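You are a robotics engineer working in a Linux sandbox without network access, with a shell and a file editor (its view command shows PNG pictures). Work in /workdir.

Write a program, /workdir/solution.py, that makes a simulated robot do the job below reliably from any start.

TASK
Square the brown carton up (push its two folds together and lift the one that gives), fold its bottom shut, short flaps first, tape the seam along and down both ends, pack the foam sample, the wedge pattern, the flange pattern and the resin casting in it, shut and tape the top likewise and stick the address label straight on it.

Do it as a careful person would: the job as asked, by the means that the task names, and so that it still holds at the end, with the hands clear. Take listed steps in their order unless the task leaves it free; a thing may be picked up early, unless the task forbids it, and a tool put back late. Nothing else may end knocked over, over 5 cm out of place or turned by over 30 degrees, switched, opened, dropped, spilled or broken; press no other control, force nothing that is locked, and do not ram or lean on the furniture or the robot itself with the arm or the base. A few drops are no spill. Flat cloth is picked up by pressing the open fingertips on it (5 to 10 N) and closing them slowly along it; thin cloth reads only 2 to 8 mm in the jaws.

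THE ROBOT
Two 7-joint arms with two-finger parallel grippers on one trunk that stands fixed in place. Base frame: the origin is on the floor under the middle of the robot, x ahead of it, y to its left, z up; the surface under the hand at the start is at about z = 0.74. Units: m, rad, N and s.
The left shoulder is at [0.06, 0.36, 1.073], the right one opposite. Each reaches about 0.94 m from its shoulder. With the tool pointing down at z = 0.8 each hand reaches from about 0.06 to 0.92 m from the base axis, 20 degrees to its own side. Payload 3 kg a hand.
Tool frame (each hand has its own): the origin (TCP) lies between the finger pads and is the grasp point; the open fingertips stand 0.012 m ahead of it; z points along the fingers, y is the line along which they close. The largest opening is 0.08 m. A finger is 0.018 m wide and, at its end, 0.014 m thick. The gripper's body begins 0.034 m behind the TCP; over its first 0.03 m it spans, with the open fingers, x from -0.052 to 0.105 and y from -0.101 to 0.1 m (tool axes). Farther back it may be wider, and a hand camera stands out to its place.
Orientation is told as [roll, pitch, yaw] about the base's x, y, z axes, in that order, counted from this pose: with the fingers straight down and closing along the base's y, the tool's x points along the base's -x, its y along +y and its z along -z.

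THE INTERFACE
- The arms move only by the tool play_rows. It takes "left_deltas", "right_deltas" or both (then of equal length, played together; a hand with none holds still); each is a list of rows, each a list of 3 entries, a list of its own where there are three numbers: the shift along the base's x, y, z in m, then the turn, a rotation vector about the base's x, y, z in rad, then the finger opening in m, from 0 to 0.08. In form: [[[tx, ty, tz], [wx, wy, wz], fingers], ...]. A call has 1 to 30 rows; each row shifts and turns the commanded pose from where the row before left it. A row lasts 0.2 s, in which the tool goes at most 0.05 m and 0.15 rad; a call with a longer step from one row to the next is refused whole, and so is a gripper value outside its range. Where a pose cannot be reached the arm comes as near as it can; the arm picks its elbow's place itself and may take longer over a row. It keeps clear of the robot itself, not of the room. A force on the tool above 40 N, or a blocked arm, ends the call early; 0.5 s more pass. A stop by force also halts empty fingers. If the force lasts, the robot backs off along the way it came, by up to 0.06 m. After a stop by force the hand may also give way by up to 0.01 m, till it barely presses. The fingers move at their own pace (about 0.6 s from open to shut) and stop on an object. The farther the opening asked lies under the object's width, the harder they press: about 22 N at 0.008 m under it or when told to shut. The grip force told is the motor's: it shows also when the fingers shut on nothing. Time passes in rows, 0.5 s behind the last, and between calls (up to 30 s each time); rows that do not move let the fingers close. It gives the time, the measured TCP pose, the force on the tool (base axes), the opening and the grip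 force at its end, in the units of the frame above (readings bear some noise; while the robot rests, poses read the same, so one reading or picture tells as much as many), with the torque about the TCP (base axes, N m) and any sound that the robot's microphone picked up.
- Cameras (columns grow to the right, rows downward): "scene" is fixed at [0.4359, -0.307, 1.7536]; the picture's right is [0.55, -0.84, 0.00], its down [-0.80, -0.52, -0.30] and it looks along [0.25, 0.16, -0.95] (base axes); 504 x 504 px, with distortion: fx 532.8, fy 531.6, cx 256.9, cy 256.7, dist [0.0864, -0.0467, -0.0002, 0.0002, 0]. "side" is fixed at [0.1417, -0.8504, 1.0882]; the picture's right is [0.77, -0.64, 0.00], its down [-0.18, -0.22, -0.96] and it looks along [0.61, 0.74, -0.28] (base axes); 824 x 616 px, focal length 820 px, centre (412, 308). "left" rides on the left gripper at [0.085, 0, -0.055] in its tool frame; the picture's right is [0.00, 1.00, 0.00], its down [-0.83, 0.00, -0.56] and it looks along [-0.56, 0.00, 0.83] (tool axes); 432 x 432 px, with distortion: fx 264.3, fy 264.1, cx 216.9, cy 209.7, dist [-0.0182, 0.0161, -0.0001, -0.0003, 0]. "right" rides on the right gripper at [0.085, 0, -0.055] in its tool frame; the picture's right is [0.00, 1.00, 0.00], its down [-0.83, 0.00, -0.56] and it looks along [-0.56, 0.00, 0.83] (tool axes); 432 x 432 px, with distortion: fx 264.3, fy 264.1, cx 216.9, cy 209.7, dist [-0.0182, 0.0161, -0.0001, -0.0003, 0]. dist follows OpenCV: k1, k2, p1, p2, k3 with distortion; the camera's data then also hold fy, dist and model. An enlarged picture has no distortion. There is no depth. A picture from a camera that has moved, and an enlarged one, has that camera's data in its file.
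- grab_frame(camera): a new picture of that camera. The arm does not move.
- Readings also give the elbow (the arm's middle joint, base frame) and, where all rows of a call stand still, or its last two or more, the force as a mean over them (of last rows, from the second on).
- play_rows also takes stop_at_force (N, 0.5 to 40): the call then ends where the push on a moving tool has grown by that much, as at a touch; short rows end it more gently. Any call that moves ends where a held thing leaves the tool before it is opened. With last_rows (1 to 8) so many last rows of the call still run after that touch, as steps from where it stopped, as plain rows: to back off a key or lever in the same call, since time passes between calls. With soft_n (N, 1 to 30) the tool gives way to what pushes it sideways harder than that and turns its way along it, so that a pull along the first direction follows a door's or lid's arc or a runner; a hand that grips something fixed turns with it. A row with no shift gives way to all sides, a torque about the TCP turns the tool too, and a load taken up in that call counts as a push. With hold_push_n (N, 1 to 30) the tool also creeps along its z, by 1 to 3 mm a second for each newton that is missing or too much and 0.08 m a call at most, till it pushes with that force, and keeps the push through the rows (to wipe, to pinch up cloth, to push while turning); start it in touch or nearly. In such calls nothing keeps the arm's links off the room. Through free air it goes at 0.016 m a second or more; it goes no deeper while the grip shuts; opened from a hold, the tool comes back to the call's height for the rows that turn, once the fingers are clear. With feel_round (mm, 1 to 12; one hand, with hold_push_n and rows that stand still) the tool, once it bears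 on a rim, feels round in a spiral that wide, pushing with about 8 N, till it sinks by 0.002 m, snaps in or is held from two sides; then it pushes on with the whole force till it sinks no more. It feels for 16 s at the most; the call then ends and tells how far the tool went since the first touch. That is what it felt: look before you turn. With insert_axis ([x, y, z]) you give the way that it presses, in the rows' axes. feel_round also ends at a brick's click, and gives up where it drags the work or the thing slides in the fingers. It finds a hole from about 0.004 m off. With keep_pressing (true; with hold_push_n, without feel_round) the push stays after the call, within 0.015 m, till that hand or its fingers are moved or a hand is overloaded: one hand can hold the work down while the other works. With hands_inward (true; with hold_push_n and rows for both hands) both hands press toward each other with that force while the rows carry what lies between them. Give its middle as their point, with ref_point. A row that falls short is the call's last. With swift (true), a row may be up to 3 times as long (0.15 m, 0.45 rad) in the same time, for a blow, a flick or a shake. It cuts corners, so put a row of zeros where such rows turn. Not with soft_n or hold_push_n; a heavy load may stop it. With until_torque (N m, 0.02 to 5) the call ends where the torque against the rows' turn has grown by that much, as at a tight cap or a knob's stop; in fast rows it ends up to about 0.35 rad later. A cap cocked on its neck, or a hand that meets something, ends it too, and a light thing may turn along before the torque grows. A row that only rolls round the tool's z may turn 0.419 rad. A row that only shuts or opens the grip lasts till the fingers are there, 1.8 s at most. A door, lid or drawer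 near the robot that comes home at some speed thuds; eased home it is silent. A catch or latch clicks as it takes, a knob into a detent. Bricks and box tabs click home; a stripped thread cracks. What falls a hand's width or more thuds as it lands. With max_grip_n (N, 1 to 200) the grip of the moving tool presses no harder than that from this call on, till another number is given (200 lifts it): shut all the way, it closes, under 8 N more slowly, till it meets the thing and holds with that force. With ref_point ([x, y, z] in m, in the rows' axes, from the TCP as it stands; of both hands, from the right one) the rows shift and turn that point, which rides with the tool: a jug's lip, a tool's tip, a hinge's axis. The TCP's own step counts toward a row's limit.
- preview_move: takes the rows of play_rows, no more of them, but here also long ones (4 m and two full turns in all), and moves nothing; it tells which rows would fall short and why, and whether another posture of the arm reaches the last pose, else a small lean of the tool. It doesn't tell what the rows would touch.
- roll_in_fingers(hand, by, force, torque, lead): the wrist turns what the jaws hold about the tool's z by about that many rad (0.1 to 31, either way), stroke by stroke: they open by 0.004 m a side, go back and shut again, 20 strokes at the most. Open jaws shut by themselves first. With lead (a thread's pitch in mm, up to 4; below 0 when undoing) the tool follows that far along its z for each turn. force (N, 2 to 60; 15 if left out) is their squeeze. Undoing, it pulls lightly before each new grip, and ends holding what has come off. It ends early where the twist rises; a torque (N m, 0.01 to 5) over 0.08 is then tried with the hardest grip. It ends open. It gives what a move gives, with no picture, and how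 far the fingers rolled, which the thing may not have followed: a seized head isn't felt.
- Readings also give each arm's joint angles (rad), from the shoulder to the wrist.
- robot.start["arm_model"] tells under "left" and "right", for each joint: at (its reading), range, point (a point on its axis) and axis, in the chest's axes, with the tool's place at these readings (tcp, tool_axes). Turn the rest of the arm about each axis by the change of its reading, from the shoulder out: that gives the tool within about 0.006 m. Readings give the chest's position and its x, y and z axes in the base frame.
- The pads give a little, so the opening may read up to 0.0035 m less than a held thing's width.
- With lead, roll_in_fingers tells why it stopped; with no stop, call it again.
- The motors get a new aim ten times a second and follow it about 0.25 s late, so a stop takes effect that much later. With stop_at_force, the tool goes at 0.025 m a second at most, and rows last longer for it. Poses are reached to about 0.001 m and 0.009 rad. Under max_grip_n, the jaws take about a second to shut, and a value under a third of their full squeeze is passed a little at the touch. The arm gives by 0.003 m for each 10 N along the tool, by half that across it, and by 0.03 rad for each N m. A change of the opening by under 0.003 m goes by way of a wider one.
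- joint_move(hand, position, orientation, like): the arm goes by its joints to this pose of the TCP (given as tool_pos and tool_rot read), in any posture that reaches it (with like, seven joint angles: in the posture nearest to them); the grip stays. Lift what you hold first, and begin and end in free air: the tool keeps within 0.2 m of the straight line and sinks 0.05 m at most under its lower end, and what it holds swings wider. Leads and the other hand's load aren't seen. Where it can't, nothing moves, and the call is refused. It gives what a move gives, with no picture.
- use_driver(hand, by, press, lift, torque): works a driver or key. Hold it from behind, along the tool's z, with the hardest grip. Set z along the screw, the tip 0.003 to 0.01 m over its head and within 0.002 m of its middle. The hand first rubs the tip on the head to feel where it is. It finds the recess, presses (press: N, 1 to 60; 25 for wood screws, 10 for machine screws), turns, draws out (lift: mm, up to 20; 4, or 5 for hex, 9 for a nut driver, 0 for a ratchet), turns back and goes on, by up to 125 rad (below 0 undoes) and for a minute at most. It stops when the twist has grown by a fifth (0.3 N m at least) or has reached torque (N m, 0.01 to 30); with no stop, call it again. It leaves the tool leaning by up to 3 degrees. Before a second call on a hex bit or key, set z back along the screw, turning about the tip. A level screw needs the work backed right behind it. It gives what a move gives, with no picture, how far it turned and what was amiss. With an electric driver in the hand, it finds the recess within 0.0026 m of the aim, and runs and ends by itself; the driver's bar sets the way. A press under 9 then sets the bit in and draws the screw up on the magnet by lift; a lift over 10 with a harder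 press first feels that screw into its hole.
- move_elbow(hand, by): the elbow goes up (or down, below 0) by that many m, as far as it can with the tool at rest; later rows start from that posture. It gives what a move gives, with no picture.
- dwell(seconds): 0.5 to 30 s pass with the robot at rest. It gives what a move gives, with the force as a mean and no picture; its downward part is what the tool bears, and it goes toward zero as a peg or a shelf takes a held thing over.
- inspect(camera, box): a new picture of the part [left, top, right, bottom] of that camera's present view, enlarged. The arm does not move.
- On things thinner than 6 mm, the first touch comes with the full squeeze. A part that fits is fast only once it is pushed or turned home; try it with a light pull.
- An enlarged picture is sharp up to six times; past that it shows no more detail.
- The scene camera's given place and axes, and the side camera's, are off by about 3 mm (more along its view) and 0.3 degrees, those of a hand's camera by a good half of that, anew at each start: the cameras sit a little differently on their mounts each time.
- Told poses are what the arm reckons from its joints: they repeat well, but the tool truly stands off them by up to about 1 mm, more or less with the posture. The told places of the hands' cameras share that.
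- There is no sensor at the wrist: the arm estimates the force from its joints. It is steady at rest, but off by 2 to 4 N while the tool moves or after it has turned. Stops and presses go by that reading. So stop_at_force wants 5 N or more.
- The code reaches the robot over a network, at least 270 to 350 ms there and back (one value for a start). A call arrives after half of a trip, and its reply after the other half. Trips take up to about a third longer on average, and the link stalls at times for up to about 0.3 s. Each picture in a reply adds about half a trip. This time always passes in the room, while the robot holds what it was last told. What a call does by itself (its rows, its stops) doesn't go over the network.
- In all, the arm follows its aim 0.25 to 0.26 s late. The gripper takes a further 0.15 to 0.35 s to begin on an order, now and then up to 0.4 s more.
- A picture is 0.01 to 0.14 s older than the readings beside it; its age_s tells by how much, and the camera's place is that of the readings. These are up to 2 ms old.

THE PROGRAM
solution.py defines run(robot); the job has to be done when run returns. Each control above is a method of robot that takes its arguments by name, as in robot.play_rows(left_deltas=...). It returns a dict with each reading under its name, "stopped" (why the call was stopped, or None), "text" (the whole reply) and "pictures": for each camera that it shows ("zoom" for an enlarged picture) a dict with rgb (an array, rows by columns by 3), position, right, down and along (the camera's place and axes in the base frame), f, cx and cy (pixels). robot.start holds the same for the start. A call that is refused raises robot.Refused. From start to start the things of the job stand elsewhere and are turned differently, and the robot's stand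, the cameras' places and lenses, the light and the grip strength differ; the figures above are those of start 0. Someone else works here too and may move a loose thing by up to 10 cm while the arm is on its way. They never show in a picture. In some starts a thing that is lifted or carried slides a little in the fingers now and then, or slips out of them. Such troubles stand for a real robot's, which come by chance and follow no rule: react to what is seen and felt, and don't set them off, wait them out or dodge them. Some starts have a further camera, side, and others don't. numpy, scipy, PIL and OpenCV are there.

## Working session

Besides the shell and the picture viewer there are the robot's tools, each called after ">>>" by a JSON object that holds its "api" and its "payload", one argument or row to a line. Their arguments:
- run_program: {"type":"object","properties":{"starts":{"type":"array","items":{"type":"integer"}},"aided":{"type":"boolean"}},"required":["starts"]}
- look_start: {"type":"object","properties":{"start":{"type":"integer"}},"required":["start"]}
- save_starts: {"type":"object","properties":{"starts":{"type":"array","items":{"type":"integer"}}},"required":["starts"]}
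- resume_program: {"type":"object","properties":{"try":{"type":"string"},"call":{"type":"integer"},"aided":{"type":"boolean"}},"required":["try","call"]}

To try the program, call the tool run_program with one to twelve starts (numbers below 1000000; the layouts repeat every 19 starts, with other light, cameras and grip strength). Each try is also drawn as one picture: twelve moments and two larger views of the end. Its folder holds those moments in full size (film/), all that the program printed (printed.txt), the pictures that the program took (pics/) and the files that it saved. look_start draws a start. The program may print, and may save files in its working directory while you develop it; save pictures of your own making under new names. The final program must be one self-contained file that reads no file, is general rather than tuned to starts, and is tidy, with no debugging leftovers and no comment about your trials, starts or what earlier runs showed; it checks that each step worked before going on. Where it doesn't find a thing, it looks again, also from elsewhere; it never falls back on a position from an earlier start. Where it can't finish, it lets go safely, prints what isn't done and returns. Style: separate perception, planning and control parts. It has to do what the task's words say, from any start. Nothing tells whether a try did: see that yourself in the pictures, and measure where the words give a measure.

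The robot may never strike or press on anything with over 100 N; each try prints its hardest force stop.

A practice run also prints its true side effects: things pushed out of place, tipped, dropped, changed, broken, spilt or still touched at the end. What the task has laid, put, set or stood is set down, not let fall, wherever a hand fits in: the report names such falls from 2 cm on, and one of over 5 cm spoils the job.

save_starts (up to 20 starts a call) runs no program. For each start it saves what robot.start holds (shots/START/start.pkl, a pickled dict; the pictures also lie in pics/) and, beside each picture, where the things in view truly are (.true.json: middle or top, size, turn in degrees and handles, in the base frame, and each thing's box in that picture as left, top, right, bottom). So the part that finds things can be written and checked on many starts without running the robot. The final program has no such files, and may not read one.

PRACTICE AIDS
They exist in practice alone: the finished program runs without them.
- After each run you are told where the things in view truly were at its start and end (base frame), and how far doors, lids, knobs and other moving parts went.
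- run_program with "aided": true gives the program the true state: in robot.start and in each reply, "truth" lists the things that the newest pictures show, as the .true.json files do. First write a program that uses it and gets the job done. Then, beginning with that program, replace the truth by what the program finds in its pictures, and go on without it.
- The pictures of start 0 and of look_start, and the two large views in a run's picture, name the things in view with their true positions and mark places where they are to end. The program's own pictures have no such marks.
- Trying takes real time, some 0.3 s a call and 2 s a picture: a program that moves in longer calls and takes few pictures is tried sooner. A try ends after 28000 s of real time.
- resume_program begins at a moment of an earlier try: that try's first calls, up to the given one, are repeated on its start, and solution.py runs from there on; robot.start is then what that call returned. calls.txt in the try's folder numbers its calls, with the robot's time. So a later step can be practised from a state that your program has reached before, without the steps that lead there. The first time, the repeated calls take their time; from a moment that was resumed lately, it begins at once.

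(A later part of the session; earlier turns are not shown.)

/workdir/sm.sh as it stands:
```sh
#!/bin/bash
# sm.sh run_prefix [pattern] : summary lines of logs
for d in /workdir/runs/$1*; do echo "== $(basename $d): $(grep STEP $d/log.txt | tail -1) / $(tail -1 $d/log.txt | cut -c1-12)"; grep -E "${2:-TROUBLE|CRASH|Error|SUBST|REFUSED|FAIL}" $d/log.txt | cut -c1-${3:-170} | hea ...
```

>>> {"api": "run_program", "payload": {
  "starts": [2,4,5,6,9,10,13,15],
  "aided": true
}}

```text
start 2: the program ran to its end; ended at 0 s after 0 calls; force stops 0; side effects: none; picture: runs/046_start2/film.png
truly, at the start (base frame, m): brown carton middle [0.575, -0.267, 0.742], turned -74.0 degrees; foam sample middle [0.578, -0.088, 0.755], turned 130.0 degrees; brown carton inside top [0.534, -0.279, 0.823], turned -74.0 degrees; wedge pattern middle [0.528, 0.148, 0.753], turned -8.0 degrees; flange pattern middle [0.616, 0.056, 0.755], turned 151.0 degrees; resin casting middle [0.466, -0.011, 0.757], turned 108.0 degrees; address label middle [0.729, -0.019, 0.815], turned -61.0 degrees; brown carton left bottom flap middle [0.485, -0.261, 0.748], turned to 0.0 degrees (shut 90.0, open 0.0); brown carton front bottom flap middle [0.489, -0.291, 0.742], turned to 0.0 degrees (shut 90.0, open 0.0); brown carton left wall middle [0.566, -0.238, 0.748], turned to 2.0 degrees (shut 90.0, open 0.0); brown carton back bottom flap middle [0.532, -0.445, 0.751], turned to 0.0 degrees (shut 90.0, open 0.0); brown carton back wall middle [0.618, -0.421, 0.751], turned to 178.0 degrees (shut 90.0, open 0.0); brown carton right bottom flap middle [0.544, -0.473, 0.745], turned to -0.0 degrees (shut 90.0, open 0.0); brown carton left top flap middle [0.648, -0.215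, 0.748], turned to 0.0 degrees (shut 90.0, open 0.0); brown carton right wall middle [0.626, -0.45, 0.745], turned to 2.0 degrees (shut 90.0, open 0.0); brown carton front top flap middle [0.66, -0.243, 0.742], turned to 0.0 degrees (shut 90.0, open 0.0)
truly, at the end (base frame, m): brown carton middle [0.575, -0.267, 0.742], turned -74.0 degrees; foam sample middle [0.578, -0.088, 0.755], turned 130.0 degrees; brown carton inside top [0.534, -0.279, 0.823], turned -74.0 degrees; wedge pattern middle [0.528, 0.148, 0.753], turned -8.0 degrees; flange pattern middle [0.616, 0.056, 0.755], turned 151.0 degrees; resin casting middle [0.466, -0.011, 0.757], turned 108.0 degrees; address label middle [0.729, -0.019, 0.815], turned -61.0 degrees; brown carton left bottom flap middle [0.485, -0.261, 0.748], turned to 0.0 degrees (shut 90.0, open 0.0); brown carton front bottom flap middle [0.489, -0.291, 0.742], turned to 0.0 degrees (shut 90.0, open 0.0); brown carton left wall middle [0.566, -0.238, 0.748], turned to 2.0 degrees (shut 90.0, open 0.0); brown carton back bottom flap middle [0.532, -0.445, 0.751], turned to 0.0 degrees (shut 90.0, open 0.0); brown carton back wall middle [0.618, -0.421, 0.751], turned to 178.0 degrees (shut 90.0, open 0.0); brown carton right bottom flap middle [0.544, -0.473, 0.745], turned to -0.0 degrees (shut 90.0, open 0.0); brown carton left top flap middle [0.648, -0.215, 0.748], turned to 0.0 degrees (shut 90.0, open 0.0); brown carton right wall middle [0.626, -0.45, 0.745], turned to 2.0 degrees (shut 90.0, open 0.0); brown carton front top flap middle [0.66, -0.243, 0.742], turned to 0.0 degrees (shut 90.0, open 0.0)
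truly, parts that move: brown carton left bottom flap turns from 90 (shut) to 0 (open) degrees: 0 at the start, 0 to 0 on the way, 0 at the end; brown carton front bottom flap turns from 90 (shut) to 0 (open) degrees: 0 at the start, 0 to 0 on the way, 0 at the end; brown carton left wall turns from 90 (shut) to 0 (open) degrees: 2 at the start, 2 to 2 on the way, 2 at the end; brown carton back bottom flap turns from 90 (shut) to 0 (open) degrees: 0 at the start, 0 to 0 on the way, 0 at the end; brown carton back wall turns from 90 (shut) to 0 (open) degrees: 178 at the start, 178 to 178 on the way, 178 at the end; brown carton right bottom flap turns from 90 (shut) to 0 (open) degrees: -0 at the start, -0 to -0 on the way, -0 at the end; brown carton left top flap turns from 90 (shut) to 0 (open) degrees: 0 at the start, 0 to 0 on the way, 0 at the end; brown carton right wall turns from 90 (shut) to 0 (open) degrees: 2 at the start, 2 to 2 on the way, 2 at the end

start 4: the program ran to its end; ended at 792 s after 308 calls; force stops 0; side effects: none; picture: runs/046_start4/film.png
truly, at the start (base frame, m): brown carton middle [0.644, -0.192, 0.742], turned -88.0 degrees; foam sample middle [0.602, 0.015, 0.755], turned -94.0 degrees; brown carton inside top [0.602, -0.194, 0.823], turned -88.0 degrees; wedge pattern middle [0.624, 0.224, 0.753], turned 60.0 degrees; flange pattern middle [0.521, 0.044, 0.755], turned 62.0 degrees; resin casting middle [0.609, 0.124, 0.757], turned -1.0 degrees; address label middle [0.832, 0.027, 0.815], turned -90.0 degrees; brown carton back wall middle [0.651, -0.352, 0.751], turned to 178.0 degrees (shut 90.0, open 0.0); brown carton back bottom flap middle [0.562, -0.355, 0.751], turned to 0.0 degrees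 (shut 90.0, open 0.0); brown carton left wall middle [0.643, -0.162, 0.748], turned to 2.0 degrees (shut 90.0, open 0.0); brown carton front bottom flap middle [0.556, -0.196, 0.742], turned to 0.0 degrees (shut 90.0, open 0.0); brown carton left bottom flap middle [0.558, -0.165, 0.748], turned to 0.0 degrees (shut 90.0, open 0.0); brown carton back top flap middle [0.739, -0.348, 0.751], turned to 0.0 degrees (shut 90.0, open 0.0); brown carton right bottom flap middle [0.567, -0.385, 0.745], turned to -0.0 degrees (shut 90.0, open 0.0); brown carton front top flap middle [0.733, -0.189, 0.742], turned to 0.0 degrees (shut 90.0, open 0.0); brown carton left top flap middle [0.728, -0.159, 0.748], turned to 0.0 degrees (shut 90.0, open 0.0)
truly, at the end (base frame, m): brown carton middle [0.657, -0.164, 0.79], turned -101.0 degrees; address label middle [0.54, -0.116, 0.84], turned 171.0 degrees; brown carton right top flap middle [0.562, -0.219, 0.834], turned to 89.9 degrees (shut 90.0, open 0.0); brown carton left top flap middle [0.59, -0.08, 0.834], turned to 89.9 degrees (shut 90.0, open 0.0); brown carton back top flap middle [0.536, -0.143, 0.838], turned to 90.2 degrees (shut 90.0, open 0.0); brown carton right wall middle [0.555, -0.259, 0.79], turned to 89.0 degrees (shut 90.0, open 0.0); brown carton left wall middle [0.598, -0.04, 0.79], turned to 89.0 degrees (shut 90.0, open 0.0); brown carton front top flap middle [0.617, -0.156, 0.838], turned to 90.2 degrees (shut 90.0, open 0.0); brown carton back wall middle [0.496, -0.135, 0.79], turned to 91.0 degrees (shut 90.0, open 0.0); brown carton back bottom flap middle [0.536, -0.143, 0.742], turned to 90.0 degrees (shut 90.0, open 0.0)
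truly, parts that move: brown carton back wall turns from 90 (shut) to 0 (open) degrees: 178 at the start, 90.9 to 178 on the way, 91 at the end; brown carton back bottom flap turns from 90 (shut) to 0 (open) degrees: 0 at the start, -0.8 to 90.3 on the way, 90 at the end; brown carton left wall turns from 90 (shut) to 0 (open) degrees: 2 at the start, 2 to 89.1 on the way, 89 at the end; brown carton front bottom flap turns from 90 (shut) to 0 (open) degrees: 0 at the start, 0 to 90.2 on the way, 90 at the end; brown carton left bottom flap turns from 90 (shut) to 0 (open) degrees: 0 at the start, 0 to 115.1 on the way, 89.7 at the end; brown carton back top flap turns from 90 (shut) to 0 (open) degrees: 0 at the start, -50.6 to 90.3 on the way, 90.2 at the end; brown carton right bottom flap turns from 90 (shut) to 0 (open) degrees: -0 at the start, -0 to 116.8 on the way, 89.7 at the end; brown carton front top flap turns from 90 (shut) to 0 (open) degrees: 0 at the start, -35.4 to 90.3 on the way, 90.2 at the end
Could not pack the foam sample: stopped in row 8 (left hand): the held thing left the tool; the commanded pose is now the measured one
Could not stick the label on: a pose is out of reach
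All done.

start 5: the program ran to its end; ended at 250 s after 125 calls; force stops 0; side effects: none; picture: runs/046_start5/film.png
truly, at the start (base frame, m): brown carton middle [0.485, -0.348, 0.742], turned -88.0 degrees; foam sample middle [0.446, -0.087, 0.755], turned 122.0 degrees; brown carton inside top [0.443, -0.35, 0.823], turned -88.0 degrees; wedge pattern middle [0.425, 0.083, 0.753], turned 77.0 degrees; flange pattern middle [0.553, 0.13, 0.755], turned -100.0 degrees; resin casting middle [0.587, -0.048, 0.757], turned 71.0 degrees; address label middle [0.675, 0.038, 0.815], turned -87.0 degrees; brown carton left wall middle [0.484, -0.318, 0.748], turned to 2.0 degrees (shut 90.0, open 0.0); brown carton left top flap middle [0.569, -0.315, 0.748], turned to 0.0 degrees (shut 90.0, open 0.0); brown carton front top flap middle [0.574, -0.345, 0.742], turned to 0.0 degrees (shut 90.0, open 0.0); brown carton back wall middle [0.491, -0.508, 0.751], turned to 178.0 degrees (shut 90.0, open 0.0); brown carton left bottom flap middle [0.399, -0.321, 0.748], turned to 0.0 degrees (shut 90.0, open 0.0); brown carton front bottom flap middle [0.397, -0.352, 0.742], turned to 0.0 degrees (shut 90.0, open 0.0); brown carton back top flap middle [0.58, -0.505, 0.751], turned to 0.0 degrees (shut 90.0, open 0.0); brown carton back bottom flap middle [0.403, -0.511, 0.751], turned to 0.0 degrees (shut 90.0, open 0.0); brown carton right wall middle [0.493, -0.538, 0.745], turned to 2.0 degrees (shut 90.0, open 0.0)
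truly, at the end (base frame, m): brown carton middle [0.494, -0.085, 0.869], turned -107.0 degrees; foam sample middle [0.36, -0.019, 0.755], turned 135.0 degrees; brown carton inside top [0.572, -0.109, 0.911], turned -107.0 degrees; wedge pattern middle [0.425, 0.083, 0.753], turned 77.0 degrees; flange pattern middle [0.553, 0.13, 0.755], turned -100.0 degrees; resin casting middle [0.66, 0.18, 0.757], turned 91.0 degrees; address label middle [0.675, 0.038, 0.815], turned -87.0 degrees; brown carton right bottom flap middle [0.527, -0.239, 0.954], turned to -0.0 degrees (shut 90.0, open 0.0); brown carton left bottom flap middle [0.594, -0.026, 0.954], turned to 0.0 degrees (shut 90.0, open 0.0); brown carton front bottom flap middle [0.495, -0.085, 0.958], turned to 0.6 degrees (shut 90.0, open 0.0); brown carton back bottom flap middle [0.627, -0.18, 0.958], turned to 0.0 degrees (shut 90.0, open 0.0)
truly, parts that move: brown carton left wall turns from 90 (shut) to 0 (open) degrees: 2 at the start, 2 to 89.5 on the way, 71 at the end; brown carton left top flap turns from 90 (shut) to 0 (open) degrees: 0 at the start, 0 to 0 on the way, 0 at the end; brown carton front top flap turns from 90 (shut) to 0 (open) degrees: 0 at the start, 0 to 0 on the way, 0 at the end; brown carton back wall turns from 90 (shut) to 0 (open) degrees: 178 at the start, 90.5 to 178 on the way, 109 at the end; brown carton left bottom flap turns from 90 (shut) to 0 (open) degrees: 0 at the start, 0 to 0 on the way, 0 at the end; brown carton front bottom flap turns from 90 (shut) to 0 (open) degrees: 0 at the start, 0 to 0.6 on the way, 0.6 at the end; brown carton back top flap turns from 90 (shut) to 0 (open) degrees: 0 at the start, 0 to 2.2 on the way, 1.4 at the end; brown carton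 back bottom flap turns from 90 (shut) to 0 (open) degrees: 0 at the start, 0 to 0 on the way, 0 at the end
Could not stand the carton bottom up: a pose is out of reach
Could not fold the bottom shut: can't make out the carton
Could not fold the bottom shut: can't make out the carton
Could not fold the bottom shut: can't make out the carton
Could not fold the bottom shut: can't make out the carton
Not done: fold the bottom shut; tape the bottom; turn the carton upright; open the top wide; pack the foam sample; pack the wedge pattern; pack the flange pattern; pack the resin casting; fold the top shut; tape the top; stick the label on; press the label down and check it

start 6: the program ran to its end; ended at 309 s after 133 calls; force stops 0; side effects: none; picture: runs/046_start6/film.png
truly, at the start (base frame, m): brown carton middle [0.549, -0.25, 0.742], turned -64.0 degrees; foam sample middle [0.522, 0.171, 0.755], turned 31.0 degrees; brown carton inside top [0.511, -0.269, 0.823], turned -64.0 degrees; wedge pattern middle [0.499, 0.021, 0.753], turned 85.0 degrees; flange pattern middle [0.459, -0.069, 0.755], turned -179.0 degrees; resin casting middle [0.405, 0.018, 0.757], turned -61.0 degrees; address label middle [0.739, -0.031, 0.815], turned -112.0 degrees; brown carton left bottom flap middle [0.459, -0.261, 0.748], turned to 0.0 degrees (shut 90.0, open 0.0); brown carton front bottom flap middle [0.469, -0.29, 0.742], turned to 0.0 degrees (shut 90.0, open 0.0); brown carton left wall middle [0.535, -0.223, 0.748], turned to 2.0 degrees (shut 90.0, open 0.0); brown carton back bottom flap middle [0.54, -0.433, 0.751], turned to 0.0 degrees (shut 90.0, open 0.0); brown carton right bottom flap middle [0.557, -0.458, 0.745], turned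 to -0.0 degrees (shut 90.0, open 0.0); brown carton back wall middle [0.62, -0.393, 0.751], turned to 178.0 degrees (shut 90.0, open 0.0); brown carton left top flap middle [0.611, -0.185, 0.748], turned to 0.0 degrees (shut 90.0, open 0.0); brown carton right wall middle [0.633, -0.42, 0.745], turned to 2.0 degrees (shut 90.0, open 0.0); brown carton front top flap middle [0.628, -0.211, 0.742], turned to 0.0 degrees (shut 90.0, open 0.0)
truly, at the end (base frame, m): brown carton middle [0.489, -0.072, 0.869], turned -107.0 degrees; foam sample middle [0.522, 0.171, 0.755], turned 31.0 degrees; brown carton inside top [0.567, -0.096, 0.911], turned -107.0 degrees; wedge pattern middle [0.617, 0.102, 0.761], turned 45.0 degrees; flange pattern middle [0.736, 0.119, 0.755], turned -77.0 degrees; resin casting middle [0.414, 0.1, 0.757], turned -45.0 degrees; address label middle [0.739, -0.031, 0.815], turned -112.0 degrees; brown carton right bottom flap middle [0.519, -0.23, 0.954], turned to -0.0 degrees (shut 90.0, open 0.0); brown carton left bottom flap middle [0.586, -0.017, 0.954], turned to 0.0 degrees (shut 90.0, open 0.0); brown carton front bottom flap middle [0.488, -0.072, 0.958], turned to -0.5 degrees (shut 90.0, open 0.0); brown carton back bottom flap middle [0.616, -0.175, 0.958], turned to 0.0 degrees (shut 90.0, open 0.0)
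truly, parts that move: brown carton left bottom flap turns from 90 (shut) to 0 (open) degrees: 0 at the start, 0 to 0 on the way, 0 at the end; brown carton front bottom flap turns from 90 (shut) to 0 (open) degrees: 0 at the start, -0.5 to 0.3 on the way, -0.5 at the end; brown carton left wall turns from 90 (shut) to 0 (open) degrees: 2 at the start, 2 to 89.1 on the way, 67.7 at the end; brown carton back bottom flap turns from 90 (shut) to 0 (open) degrees: 0 at the start, 0 to 0 on the way, 0 at the end; brown carton right bottom flap turns from 90 (shut) to 0 (open) degrees: -0 at the start, -0 to -0 on the way, -0 at the end; brown carton back wall turns from 90 (shut) to 0 (open) degrees: 178 at the start, 90.9 to 178 on the way, 112.3 at the end; brown carton left top flap turns from 90 (shut) to 0 (open) degrees: 0 at the start, 0 to 0 on the way, 0 at the end; brown carton right wall turns from 90 (shut) to 0 (open) degrees: 2 at the start, 2 to 89.1 on the way, 67.7 at the end
Could not fold the bottom shut: can't make out the carton
Could not fold the bottom shut: can't make out the carton
Could not fold the bottom shut: can't make out the carton
Could not fold the bottom shut: can't make out the carton
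Not done: fold the bottom shut; tape the bottom; turn the carton upright; open the top wide; pack the foam sample; pack the wedge pattern; pack the flange pattern; pack the resin casting; fold the top shut; tape the top; stick the label on; press the label down and check it

start 9: the program ran to its end; ended at 0 s after 0 calls; force stops 0; side effects: none; picture: runs/046_start9/film.png
truly, at the start (base frame, m): brown carton middle [0.62, -0.256, 0.742], turned -110.0 degrees; foam sample middle [0.598, 0.046, 0.755], turned -85.0 degrees; brown carton inside top [0.58, -0.242, 0.823], turned -110.0 degrees; wedge pattern middle [0.682, 0.179, 0.753], turned 58.0 degrees; flange pattern middle [0.506, 0.059, 0.755], turned 170.0 degrees; resin casting middle [0.402, 0.1, 0.757], turned 73.0 degrees; address label middle [0.705, 0.04, 0.815], turned -90.0 degrees; label feeder middle [0.731, 0.04, 0.777], turned -90.0 degrees; brown carton front bottom flap middle [0.536, -0.226, 0.742], turned to 0.0 degrees (shut 90.0, open 0.0); brown carton left bottom flap middle [0.55, -0.199, 0.748], turned to 0.0 degrees (shut 90.0, open 0.0); brown carton back bottom flap middle [0.482, -0.376, 0.751], turned to 0.0 degrees (shut 90.0, open 0.0); brown carton right bottom flap middle [0.476, -0.406, 0.745], turned to -0.0 degrees (shut 90.0, open 0.0); brown carton left wall middle [0.63, -0.228, 0.748], turned to 2.0 degrees (shut 90.0, open 0.0); brown carton back wall middle [0.566, -0.406, 0.751], turned to 178.0 degrees (shut 90.0, open 0.0); brown carton left top flap middle [0.71, -0.256, 0.748], turned to 0.0 degrees (shut 90.0, open 0.0); brown carton front top flap middle [0.704, -0.286, 0.742], turned to 0.0 degrees (shut 90.0, open 0.0)
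truly, at the end (base frame, m): brown carton middle [0.62, -0.256, 0.742], turned -110.0 degrees; foam sample middle [0.598, 0.046, 0.755], turned -85.0 degrees; brown carton inside top [0.58, -0.242, 0.823], turned -110.0 degrees; wedge pattern middle [0.682, 0.179, 0.753], turned 58.0 degrees; flange pattern middle [0.506, 0.059, 0.755], turned 170.0 degrees; resin casting middle [0.402, 0.1, 0.757], turned 73.0 degrees; address label middle [0.705, 0.04, 0.815], turned -90.0 degrees; label feeder middle [0.731, 0.04, 0.777], turned -90.0 degrees; brown carton front bottom flap middle [0.536, -0.226, 0.742], turned to 0.0 degrees (shut 90.0, open 0.0); brown carton left bottom flap middle [0.55, -0.199, 0.748], turned to 0.0 degrees (shut 90.0, open 0.0); brown carton back bottom flap middle [0.482, -0.376, 0.751], turned to 0.0 degrees (shut 90.0, open 0.0); brown carton right bottom flap middle [0.476, -0.406, 0.745], turned to -0.0 degrees (shut 90.0, open 0.0); brown carton left wall middle [0.63, -0.228, 0.748], turned to 2.0 degrees (shut 90.0, open 0.0); brown carton back wall middle [0.566, -0.406, 0.751], turned to 178.0 degrees (shut 90.0, open 0.0); brown carton left top flap middle [0.71, -0.256, 0.748], turned to 0.0 degrees (shut 90.0, open 0.0); brown carton front top flap middle [0.704, -0.286, 0.742], turned to 0.0 degrees (shut 90.0, open 0.0)
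truly, parts that move: brown carton front bottom flap turns from 90 (shut) to 0 (open) degrees: 0 at the start, 0 to 0 on the way, 0 at the end; brown carton left bottom flap turns from 90 (shut) to 0 (open) degrees: 0 at the start, 0 to 0 on the way, 0 at the end; brown carton back bottom flap turns from 90 (shut) to 0 (open) degrees: 0 at the start, 0 to 0 on the way, 0 at the end; brown carton right bottom flap turns from 90 (shut) to 0 (open) degrees: -0 at the start, -0 to -0 on the way, -0 at the end; brown carton left wall turns from 90 (shut) to 0 (open) degrees: 2 at the start, 2 to 2 on the way, 2 at the end; brown carton back wall turns from 90 (shut) to 0 (open) degrees: 178 at the start, 178 to 178 on the way, 178 at the end; brown carton left top flap turns from 90 (shut) to 0 (open) degrees: 0 at the start, 0 to 0 on the way, 0 at the end; brown carton front top flap turns from 90 (shut) to 0 (open) degrees: 0 at the start, 0 to 0 on the way, 0 at the end

start 10: the program ran to its end; ended at 816 s after 299 calls; force stops 0; side effects: none; picture: runs/046_start10/film.png
truly, at the start (base frame, m): brown carton middle [0.693, -0.219, 0.742], turned -98.0 degrees; foam sample middle [0.825, -0.072, 0.755], turned 148.0 degrees; brown carton inside top [0.651, -0.213, 0.823], turned -98.0 degrees; wedge pattern middle [0.658, 0.228, 0.753], turned 134.0 degrees; flange pattern middle [0.791, 0.065, 0.755], turned 145.0 degrees; resin casting middle [0.632, -0.018, 0.757], turned 147.0 degrees; address label middle [0.885, 0.073, 0.815], turned -94.0 degrees; brown carton back bottom flap middle [0.582, -0.365, 0.751], turned to 0.0 degrees (shut 90.0, open 0.0); brown carton right bottom flap middle [0.581, -0.395, 0.745], turned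 to -0.0 degrees (shut 90.0, open 0.0); brown carton front bottom flap middle [0.605, -0.207, 0.742], turned to 0.0 degrees (shut 90.0, open 0.0); brown carton back wall middle [0.669, -0.378, 0.751], turned to 178.0 degrees (shut 90.0, open 0.0); brown carton left bottom flap middle [0.613, -0.177, 0.748], turned to 0.0 degrees (shut 90.0, open 0.0); brown carton left wall middle [0.697, -0.19, 0.748], turned to 2.0 degrees (shut 90.0, open 0.0); brown carton back top flap middle [0.757, -0.391, 0.751], turned to 0.0 degrees (shut 90.0, open 0.0); brown carton front top flap middle [0.781, -0.232, 0.742], turned to 0.0 degrees (shut 90.0, open 0.0); brown carton left top flap middle [0.781, -0.202, 0.748], turned to 0.0 degrees (shut 90.0, open 0.0)
truly, at the end (base frame, m): brown carton middle [0.691, -0.147, 0.79], turned -107.0 degrees; foam sample middle [0.628, -0.042, 0.762], turned -19.0 degrees; brown carton inside top [0.613, -0.122, 0.748], turned -107.0 degrees; wedge pattern middle [0.589, -0.189, 0.76], turned 17.0 degrees; flange pattern middle [0.791, 0.065, 0.755], turned 145.0 degrees; resin casting middle [0.7, 0.078, 0.757], turned -90.0 degrees; address label middle [0.885, 0.073, 0.815], turned -94.0 degrees; brown carton left top flap middle [0.646, -0.016, 0.875], turned to -0.1 degrees (shut 90.0, open 0.0); brown carton back top flap middle [0.515, -0.093, 0.873], turned to -30.3 degrees (shut 90.0, open 0.0); brown carton front top flap middle [0.705, -0.151, 0.876], turned to -21.4 degrees (shut 90.0, open 0.0); brown carton left wall middle [0.646, -0.016, 0.79], turned to 89.2 degrees (shut 90.0, open 0.0); brown carton back wall middle [0.534, -0.1, 0.79], turned to 90.8 degrees (shut 90.0, open 0.0); brown carton right top flap middle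 [0.579, -0.23, 0.875], turned to -0.0 degrees (shut 90.0, open 0.0); brown carton left bottom flap middle [0.635, -0.055, 0.745], turned to 89.7 degrees (shut 90.0, open 0.0)
truly, parts that move: brown carton back bottom flap turns from 90 (shut) to 0 (open) degrees: 0 at the start, -1.3 to 90.1 on the way, 90 at the end; brown carton right bottom flap turns from 90 (shut) to 0 (open) degrees: -0 at the start, -0 to 115.7 on the way, 89.7 at the end; brown carton front bottom flap turns from 90 (shut) to 0 (open) degrees: 0 at the start, -0.7 to 90.1 on the way, 90 at the end; brown carton back wall turns from 90 (shut) to 0 (open) degrees: 178 at the start, 90 to 178 on the way, 90.8 at the end; brown carton left bottom flap turns from 90 (shut) to 0 (open) degrees: 0 at the start, 0 to 116.4 on the way, 89.7 at the end; brown carton left wall turns from 90 (shut) to 0 (open) degrees: 2 at the start, 2 to 90 on the way, 89.2 at the end; brown carton back top flap turns from 90 (shut) to 0 (open) degrees: 0 at the start, -49.5 to 1.6 on the way, -30.3 at the end; brown carton front top flap turns from 90 (shut) to 0 (open) degrees: 0 at the start, -35 to 1.1 on the way, -21.4 at the end
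Could not pack the flange pattern: can't get hold of the flange pattern
Could not pack the flange pattern: can't get hold of the flange pattern
Could not pack the flange pattern: can't get hold of the flange pattern
Could not pack the flange pattern: can't get hold of the flange pattern
Not done: pack the flange pattern; pack the resin casting; fold the top shut; tape the top; stick the label on; press the label down and check it

start 13: the program ran to its end; ended at 270 s after 121 calls; force stops 0; side effects: none; picture: runs/046_start13/film.png
truly, at the start (base frame, m): brown carton middle [0.688, -0.291, 0.742], turned -70.0 degrees; foam sample middle [0.554, -0.09, 0.755], turned 134.0 degrees; brown carton inside top [0.648, -0.305, 0.823], turned -70.0 degrees; wedge pattern middle [0.642, 0.123, 0.753], turned -179.0 degrees; flange pattern middle [0.468, 0.024, 0.755], turned -71.0 degrees; resin casting middle [0.572, 0.027, 0.757], turned 155.0 degrees; address label middle [0.763, -0.005, 0.815], turned -127.0 degrees; brown carton front bottom flap middle [0.604, -0.321, 0.742], turned to 0.0 degrees (shut 90.0, open 0.0); brown carton back bottom flap middle [0.659, -0.471, 0.751], turned to 0.0 degrees (shut 90.0, open 0.0); brown carton left bottom flap middle [0.598, -0.291, 0.748], turned to 0.0 degrees (shut 90.0, open 0.0); brown carton right bottom flap middle [0.673, -0.498, 0.745], turned to -0.0 degrees (shut 90.0, open 0.0); brown carton back wall middle [0.742, -0.441, 0.751], turned to 178.0 degrees (shut 90.0, open 0.0); brown carton left wall middle [0.678, -0.262, 0.748], turned to 2.0 degrees (shut 90.0, open 0.0); brown carton right wall middle [0.753, -0.47, 0.745], turned to 2.0 degrees (shut 90.0, open 0.0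); brown carton left top flap middle [0.758, -0.234, 0.748], turned to 0.0 degrees (shut 90.0, open 0.0); brown carton front top flap middle [0.772, -0.261, 0.742], turned to 0.0 degrees (shut 90.0, open 0.0)
truly, at the end (base frame, m): brown carton middle [0.494, -0.07, 0.869], turned -107.0 degrees; foam sample middle [0.606, 0.219, 0.755], turned -180.0 degrees; brown carton inside top [0.573, -0.094, 0.911], turned -107.0 degrees; wedge pattern middle [0.642, 0.123, 0.753], turned -179.0 degrees; flange pattern middle [0.465, 0.241, 0.755], turned -64.0 degrees; resin casting middle [0.506, 0.14, 0.757], turned 180.0 degrees; address label middle [0.763, -0.005, 0.815], turned -127.0 degrees; brown carton right bottom flap middle [0.527, -0.224, 0.954], turned to 0.0 degrees (shut 90.0, open 0.0); brown carton left bottom flap middle [0.594, -0.011, 0.954], turned to 0.0 degrees (shut 90.0, open 0.0); brown carton front bottom flap middle [0.495, -0.07, 0.958], turned to 0.1 degrees (shut 90.0, open 0.0); brown carton back bottom flap middle [0.627, -0.165, 0.958], turned to 0.0 degrees (shut 90.0, open 0.0)
truly, parts that move: brown carton front bottom flap turns from 90 (shut) to 0 (open) degrees: 0 at the start, 0 to 0.2 on the way, 0.1 at the end; brown carton back bottom flap turns from 90 (shut) to 0 (open) degrees: 0 at the start, 0 to 0 on the way, 0 at the end; brown carton left bottom flap turns from 90 (shut) to 0 (open) degrees: 0 at the start, 0 to 0 on the way, 0 at the end; brown carton right bottom flap turns from 90 (shut) to 0 (open) degrees: -0 at the start, -0 to -0 on the way, 0 at the end; brown carton back wall turns from 90 (shut) to 0 (open) degrees: 178 at the start, 90.3 to 178 on the way, 109 at the end; brown carton left wall turns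 from 90 (shut) to 0 (open) degrees: 2 at the start, 2 to 89.7 on the way, 71 at the end; brown carton right wall turns from 90 (shut) to 0 (open) degrees: 2 at the start, 2 to 89.7 on the way, 71 at the end; brown carton left top flap turns from 90 (shut) to 0 (open) degrees: 0 at the start, 0 to 0 on the way, 0 at the end
Could not fold the bottom shut: can't make out the carton
Could not fold the bottom shut: can't make out the carton
Could not fold the bottom shut: can't make out the carton
Could not fold the bottom shut: can't make out the carton
Not done: fold the bottom shut; tape the bottom; turn the carton upright; open the top wide; pack the foam sample; pack the wedge pattern; pack the flange pattern; pack the resin casting; fold the top shut; tape the top; stick the label on; press the label down and check it

start 15: the program ran to its end; ended at 938 s after 361 calls; force stops 0; side effects: none; picture: runs/046_start15/film.png
truly, at the start (base frame, m): brown carton middle [0.587, -0.271, 0.742], turned -74.0 degrees; foam sample middle [0.633, 0.08, 0.755], turned -27.0 degrees; brown carton inside top [0.547, -0.282, 0.823], turned -74.0 degrees; wedge pattern middle [0.472, 0.044, 0.753], turned -122.0 degrees; flange pattern middle [0.758, -0.098, 0.755], turned 125.0 degrees; resin casting middle [0.563, -0.008, 0.757], turned -8.0 degrees; address label middle [0.771, 0.097, 0.815], turned -99.0 degrees; label feeder middle [0.797, 0.093, 0.777], turned -99.0 degrees; brown carton back bottom flap middle [0.546, -0.449, 0.751], turned to 0.0 degrees (shut 90.0, open 0.0); brown carton front bottom flap middle [0.502, -0.296, 0.742], turned to 0.0 degrees (shut 90.0, open 0.0); brown carton left bottom flap middle [0.497, -0.265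, 0.748], turned to 0.0 degrees (shut 90.0, open 0.0); brown carton right bottom flap middle [0.558, -0.477, 0.745], turned to -0.0 degrees (shut 90.0, open 0.0); brown carton back wall middle [0.632, -0.424, 0.751], turned to 178.0 degrees (shut 90.0, open 0.0); brown carton left wall middle [0.579, -0.242, 0.748], turned to 2.0 degrees (shut 90.0, open 0.0); brown carton right wall middle [0.64, -0.453, 0.745], turned to 2.0 degrees (shut 90.0, open 0.0); brown carton left top flap middle [0.66, -0.218, 0.748], turned to 0.0 degrees (shut 90.0, open 0.0)
truly, at the end (base frame, m): brown carton middle [0.667, -0.146, 0.79], turned -107.0 degrees; address label middle [0.554, -0.087, 0.84], turned 163.0 degrees; brown carton right top flap middle [0.568, -0.191, 0.834], turned to 89.9 degrees (shut 90.0, open 0.0); brown carton left top flap middle [0.609, -0.055, 0.834], turned to 89.9 degrees (shut 90.0, open 0.0); brown carton back top flap middle [0.549, -0.112, 0.838], turned to 90.2 degrees (shut 90.0, open 0.0); brown carton right wall middle [0.557, -0.23, 0.79], turned to 89.4 degrees (shut 90.0, open 0.0); brown carton left wall middle [0.621, -0.016, 0.79], turned to 89.4 degrees (shut 90.0, open 0.0); brown carton front top flap middle [0.628, -0.134, 0.838], turned to 90.2 degrees (shut 90.0, open 0.0); brown carton back wall middle [0.51, -0.1, 0.79], turned to 90.6 degrees (shut 90.0, open 0.0); brown carton back bottom flap middle [0.549, -0.112, 0.742], turned to 90.0 degrees (shut 90.0, open 0.0); brown carton front bottom flap middle [0.628, -0.134, 0.742], turned to 90.0 degrees (shut 90.0, open 0.0); label feeder middle [0.796, 0.093, 0.777], turned -99.0 degrees
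truly, parts that move: brown carton back bottom flap turns from 90 (shut) to 0 (open) degrees: 0 at the start, -0.7 to 90.3 on the way, 90 at the end; brown carton front bottom flap turns from 90 (shut) to 0 (open) degrees: 0 at the start, -0.8 to 90.3 on the way, 90 at the end; brown carton left bottom flap turns from 90 (shut) to 0 (open) degrees: 0 at the start, 0 to 115.4 on the way, 89.7 at the end; brown carton right bottom flap turns from 90 (shut) to 0 (open) degrees: -0 at the start, -0 to 116.5 on the way, 89.7 at the end; brown carton back wall turns from 90 (shut) to 0 (open) degrees: 178 at the start, 90.5 to 178 on the way, 90.6 at the end; brown carton left wall turns from 90 (shut) to 0 (open) degrees: 2 at the start, 2 to 89.5 on the way, 89.4 at the end; brown carton right wall turns from 90 (shut) to 0 (open) degrees: 2 at the start, 2 to 89.4 on the way, 89.4 at the end; brown carton left top flap turns from 90 (shut) to 0 (open) degrees: 0 at the start, 0 to 109.6 on the way, 89.9 at the end
Could not pack the foam sample: there was no room to take it
Could not stick the label on: a pose is out of reach
All done.
```

```bash
cd /workdir; cat runs/046_start2/log.txt | tail -8; ./sm.sh 046 "TROUBLE|CRASH|MOVED|FAIL|SHORT|TAPE_COVER|STUCK" 200 14
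```

```text
    while steps and self.attempt(*steps[0]):
                    ~~~~~~~~~~~~^^^^^^^^^^^
  File "solution.py", line 2521, in _attempt
    pickle.dump(plain(dict({a: v for a, v in job.__dict__.items() if a not in ("arms", "steps", "attempt", "let_go")}, step=k, calls=_D["calls"], aim=job.arms.aim)), open("ck%d.pkl" % k, "wb"))
    ~~~~~~~~~~~^^^^^^^^^^^^^^^^^^^^^^^^^^^^^^^^^^^^^^^^^^^^^^^^^^^^^^^^^^^^^^^^^^^^^^^^^^^^^^^^^^^^^^^^^^^^^^^^^^^^^^^^^^^^^^^^^^^^^^^^^^^^^^^^^^^^^^^^^^^^^^^^^^^^^^^^^^^^^^^^^^^^^^^^^^^^^^^^^^
AttributeError: Can't get local object 'main.<locals>.take_gun'

[0 0] END fo -171,52,15 y-156 t0 | we -412,69,13 y66 t0 | fl -299,128,15 y-135 t0 | re -276,-34,17 y-178 t0
== 046_start10: [191 527] STEP 10 pack the flange pattern / [299 816] EN
[102 275] TAPE_COVER [0. 0. 0.] cpu0.0
[121 337] MOVED tape/lay_tape 600,-119,-107.0 -> 600,-126,-107.0
[132 369] TAPE_COVER [1.   0.04 0.04] cpu0.0
[155 436] MOVED flare 605,-121,-107.0 -> 612,-124,-108.0
[212 586] TROUBLE can't get hold of the flange pattern
[239 660] TROUBLE can't get hold of the flange pattern
[266 732] TROUBLE can't get hold of the flange pattern
[293 804] TROUBLE can't get hold of the flange pattern
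== 046_start13: [56 156] STEP 4 fold the bottom shut / [121 270] EN
[75 197] SEE FAIL ('560,-118,-107.0', (np.float64(0.129), 71.0, array([0. , 0. , 0.1, 0. ])))
[75 197] TROUBLE can't make out the carton
[88 216] SEE FAIL ('560,-118,-107.0', (np.float64(0.129), 71.0, array([0. , 0. , 0.1, 0. ])))
[88 216] TROUBLE can't make out the carton
[101 236] SEE FAIL ('560,-118,-107.0', (np.float64(0.129), 71.0, array([0. , 0. , 0.1, 0. ])))
[101 236] TROUBLE can't make out the carton
[114 255] SEE FAIL ('560,-118,-107.0', (np.float64(0.129), 71.0, array([0. , 0. , 0.1, 0. ])))
[114 255] TROUBLE can't make out the carton
== 046_start15: [357 930] STEP 15 press the label down and check it / [361 936] EN
[86 240] MOVED fold_flaps 574,-127,-107.0 -> 579,-114,-108.0
[100 278] TAPE_COVER [0. 0. 0.] cpu0.0
[131 375] TAPE_COVER [1.   0.04 0.04] cpu0.0
[159 456] MOVED flare 582,-118,-107.0 -> 589,-120,-108.0
[161 462]   flare/see_flaps/see_carton/travel 17  l611,-71,1074 F1,1,-0 w30 q0.4,0.4,0.3,1.5,-0.1,1.1,-2.0 r444,-264,1080 F0,1,-2 w0 q-2.5,0.3,2.8,2.4,2.9,-0.6,-2.8 SHORT right row 5: joint 3, 5, 6 at
[162 464]   flare/see_flaps/see_carton/travel 12  l602,-60,1077 F0,1,-1 w80 q0.4,0.4,0.3,1.6,-0.1,1.1,-1.9 r444,-264,1079 F-0,-1,-2 w80 q-2.5,0.3,2.8,2.4,2.9,-0.6,-2.9 SHORT right row 1: joint 3, 5, 6
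[163 465]   flare/see_flaps/see_carton/travel 11  l594,-50,1078 F2,-0,-1 w80 q0.4,0.3,0.3,1.6,-0.1,1.1,-1.8 r445,-264,1079 F2,-2,0 w80 q-2.5,0.3,2.8,2.4,2.9,-0.6,-2.9 SHORT right row 1: joint 5, 6 at 
[164 466]   flare/see_flaps/see_carton/travel 11  l591,-43,1080 F-0,-0,-1 w80 q0.4,0.3,0.3,1.7,-0.1,1.1,-1.7 r443,-263,1078 F1,-2,-3 w80 q-2.4,0.3,2.8,2.4,2.9,-0.6,-2.9 SHORT right row 1: joint 5, 6 a
[165 467]   flare/see_flaps/see_carton/travel 10  l587,-38,1082 F0,1,-0 w80 q0.4,0.3,0.3,1.7,-0.1,1.1,-1.7 r444,-262,1077 F1,-1,1 w80 q-2.4,0.3,2.8,2.4,2.9,-0.6,-2.9 SHORT right row 1: joint 5, 6 at i
[186 520] TROUBLE there was no room to take it
[271 729] TAPE_COVER [0. 0. 0.] cpu0.0
[302 824] TAPE_COVER [1.   0.04 0.04] cpu0.0
[310 843]   stick_label 13  l582,-20,977 F-0,1,1 w0 q-0.4,1.2,1.1,1.5,-2.9,-0.6,-0.1 r486,-195,1099 F2,-1,-0 w80 q0.2,-0.3,0.1,2.4,0.1,1.0,-0.7 SHORT left row 11: joint 5, 6 at its end (1 is at the sh
[311 844]   stick_label 3  l581,-22,977 F-1,1,2 w0 q-0.4,1.2,1.1,1.5,-2.9,-0.6,-0.1 r489,-194,1099 F1,-2,-1 w80 q0.2,-0.3,0.1,2.4,0.1,1.0,-0.7 SHORT left row 1: joint 5, 6 at its end (1 is at the shou
== 046_start2: [0 0] STEP 0 find the things / [0 0] END fo
[0 0] CRASH ^^^^
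== 046_start4: [305 787] STEP 15 press the label down and check it / [308 791] EN
[68 180] TAPE_COVER [0. 0. 0.] cpu0.0
[98 274] TAPE_COVER [1.   0.04 0.04] cpu0.0
[130 367] TROUBLE stopped in row 8 (left hand): the held thing left the tool; the commanded pose is now the measured one
[194 515] MOVED pack/stow 581,-120,-107.0 -> 586,-124,-107.0
[216 574] TAPE_COVER [0. 0. 0.] cpu0.0
[247 670] TAPE_COVER [1.   0.04 0.04] cpu0.0
[260 702]   stick_label 13  l562,-70,978 F-0,-0,-0 w0 q-0.3,1.2,1.1,1.4,-2.9,-0.6,-0.1 r486,-225,1098 F-1,-0,-0 w79 q-0.3,-0.4,0.6,2.4,0.4,1.1,-1.1 SHORT left row 12: joint 5, 6 at its end (1 is at th
[261 703]   stick_label 2  l560,-72,978 F0,-0,-1 w0 q-0.3,1.2,1.1,1.4,-2.9,-0.6,-0.1 r487,-223,1098 F-1,-0,0 w79 q-0.3,-0.4,0.6,2.4,0.4,1.1,-1.1 SHORT left row 1: joint 5, 6 at its end (1 is at the sh
[262 704]   stick_label 2  l558,-72,977 F2,0,0 w0 q-0.3,1.2,1.1,1.4,-2.9,-0.6,-0.1 r489,-221,1098 F0,-1,-0 w79 q-0.3,-0.4,0.6,2.4,0.3,1.1,-1.1 SHORT left row 1: joint 5, 6 at its end (1 is at the shou
[263 705]   stick_label 2  l557,-73,977 F2,1,-0 w0 q-0.3,1.2,1.1,1.4,-2.9,-0.6,-0.1 r490,-221,1098 F0,-0,-0 w79 q-0.3,-0.4,0.6,2.4,0.3,1.1,-1.1 SHORT left row 1: joint 5, 6 at its end (1 is at the sho
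[264 706]   stick_label 2  l555,-73,977 F1,2,-1 w0 q-0.3,1.2,1.2,1.5,-2.9,-0.6,-0.1 r490,-221,1098 F0,0,-0 w79 q-0.3,-0.4,0.6,2.4,0.3,1.1,-1.1 SHORT left row 1: joint 5, 6 at its end (1 is at the shou
[265 708]   stick_label 2  l553,-74,977 F2,2,0 w0 q-0.3,1.2,1.2,1.5,-2.9,-0.6,-0.1 r490,-221,1098 F0,0,-0 w79 q-0.3,-0.4,0.6,2.4,0.3,1.1,-1.1 SHORT left row 1: joint 5, 6 at its end (1 is at the shoul
[266 708]   stick_label 2  l551,-74,977 F1,0,0 w0 q-0.3,1.2,1.2,1.5,-2.9,-0.6,-0.1 r490,-220,1098 F-0,1,-0 w79 q-0.3,-0.4,0.6,2.4,0.3,1.1,-1.1 SHORT left row 1: joint 5, 6 at its end (1 is at the shou
[267 710]   stick_label 2  l550,-75,977 F2,0,-1 w0 q-0.3,1.2,1.2,1.5,-2.9,-0.6,-0.1 r490,-220,1098 F0,1,-0 w79 q-0.3,-0.4,0.6,2.4,0.3,1.1,-1.1 SHORT left row 1: joint 5, 6 at its end (1 is at the shou
== 046_start5: [65 149] STEP 4 fold the bottom shut / [125 250] EN
[45 121]   stand_up/carry 27  l640,-149,896 F2,12,6 w50 q0.6,1.4,-0.5,0.4,1.5,1.8,-1.0 r587,-401,896 F1,-11,-1 w50 q2.0,-0.9,-2.2,1.9,0.2,1.3,-1.3 SHORT left row 14: the arm is stretched; short by 0.0
[46 122]   stand_up/carry 13  l640,-148,896 F3,11,6 w50 q0.6,1.4,-0.5,0.4,1.5,1.8,-1.0 r586,-400,891 F0,-11,-2 w50 q2.0,-0.9,-2.2,1.9,0.2,1.3,-1.3 SHORT left row 1: the arm is stretched; short by 0.01
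[47 123]   stand_up/carry 12  l640,-148,896 F3,12,7 w50 q0.6,1.4,-0.5,0.4,1.5,1.8,-1.0 r587,-400,886 F0,-10,-1 w50 q2.0,-0.9,-2.2,1.9,0.2,1.3,-1.3 SHORT left row 1: the arm is stretched; short by 0.01
[48 124]   stand_up/carry 11  l639,-148,896 F3,11,7 w50 q0.6,1.4,-0.5,0.4,1.5,1.8,-1.1 r587,-401,883 F-2,-9,6 w51 q2.0,-0.9,-2.2,1.9,0.2,1.3,-1.3 SHORT left row 1: the arm is stretched; short by 0.016
[49 125]   stand_up/carry 10  l640,-148,896 F2,11,7 w50 q0.6,1.4,-0.5,0.4,1.5,1.8,-1.1 r587,-401,883 F-1,-9,6 w51 q2.0,-0.9,-2.2,1.9,0.2,1.3,-1.3 SHORT left row 1: the arm is stretched; short by 0.017
[50 126]   stand_up/carry 9  l640,-148,895 F3,11,8 w50 q0.6,1.4,-0.5,0.4,1.5,1.8,-1.1 r587,-400,883 F-1,-8,6 w51 q2.0,-0.9,-2.2,1.9,0.2,1.3,-1.3 SHORT left row 1: the arm is stretched; short by 0.016 
[51 127]   stand_up/carry 8  l638,-149,894 F2,9,8 w50 q0.6,1.4,-0.5,0.4,1.5,1.8,-1.0 r587,-401,882 F0,-4,3 w50 q2.0,-0.9,-2.2,1.9,0.2,1.3,-1.3 SHORT left row 1: the arm is stretched; short by 0.016 m 
[52 128]   stand_up/carry 7  l637,-150,894 F2,5,8 w50 q0.6,1.5,-0.5,0.4,1.5,1.8,-1.0 r586,-403,882 F2,-2,1 w50 q2.0,-0.9,-2.2,1.9,0.2,1.3,-1.3 SHORT left row 1: the arm is stretched; short by 0.017 m 
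[52 128] TROUBLE a pose is out of reach
[55 133] MOVED let_go/back_off 595,-271,-102.0 -> 597,-265,-101.0
[79 178] SEE FAIL ('560,-133,-107.0', (np.float64(0.129), 71.0, array([ 0. , -0. ,  0.6,  0. ])))
[79 178] TROUBLE can't make out the carton
[92 198] SEE FAIL ('560,-133,-107.0', (np.float64(0.129), 71.0, array([ 0. , -0. ,  0.6,  0. ])))
[92 198] TROUBLE can't make out the carton
== 046_start6: [76 215] STEP 4 fold the bottom shut / [133 308] EN
[87 236] SEE FAIL ('553,-123,-107.0', (np.float64(0.129), 67.7, array([ 0. , -0. , -0.5,  0. ])))
[87 236] TROUBLE can't make out the carton
[100 256] SEE FAIL ('553,-123,-107.0', (np.float64(0.129), 67.7, array([ 0. , -0. , -0.5,  0. ])))
[100 256] TROUBLE can't make out the carton
[113 275] SEE FAIL ('553,-123,-107.0', (np.float64(0.129), 67.7, array([ 0. , -0. , -0.5,  0. ])))
[113 275] TROUBLE can't make out the carton
[126 294] SEE FAIL ('553,-123,-107.0', (np.float64(0.129), 67.7, array([ 0. , -0. , -0.5,  0. ])))
[126 294] TROUBLE can't make out the carton
== 046_start9: [0 0] STEP 0 find the things / [0 0] END fo
[0 0] CRASH ^^^^
```

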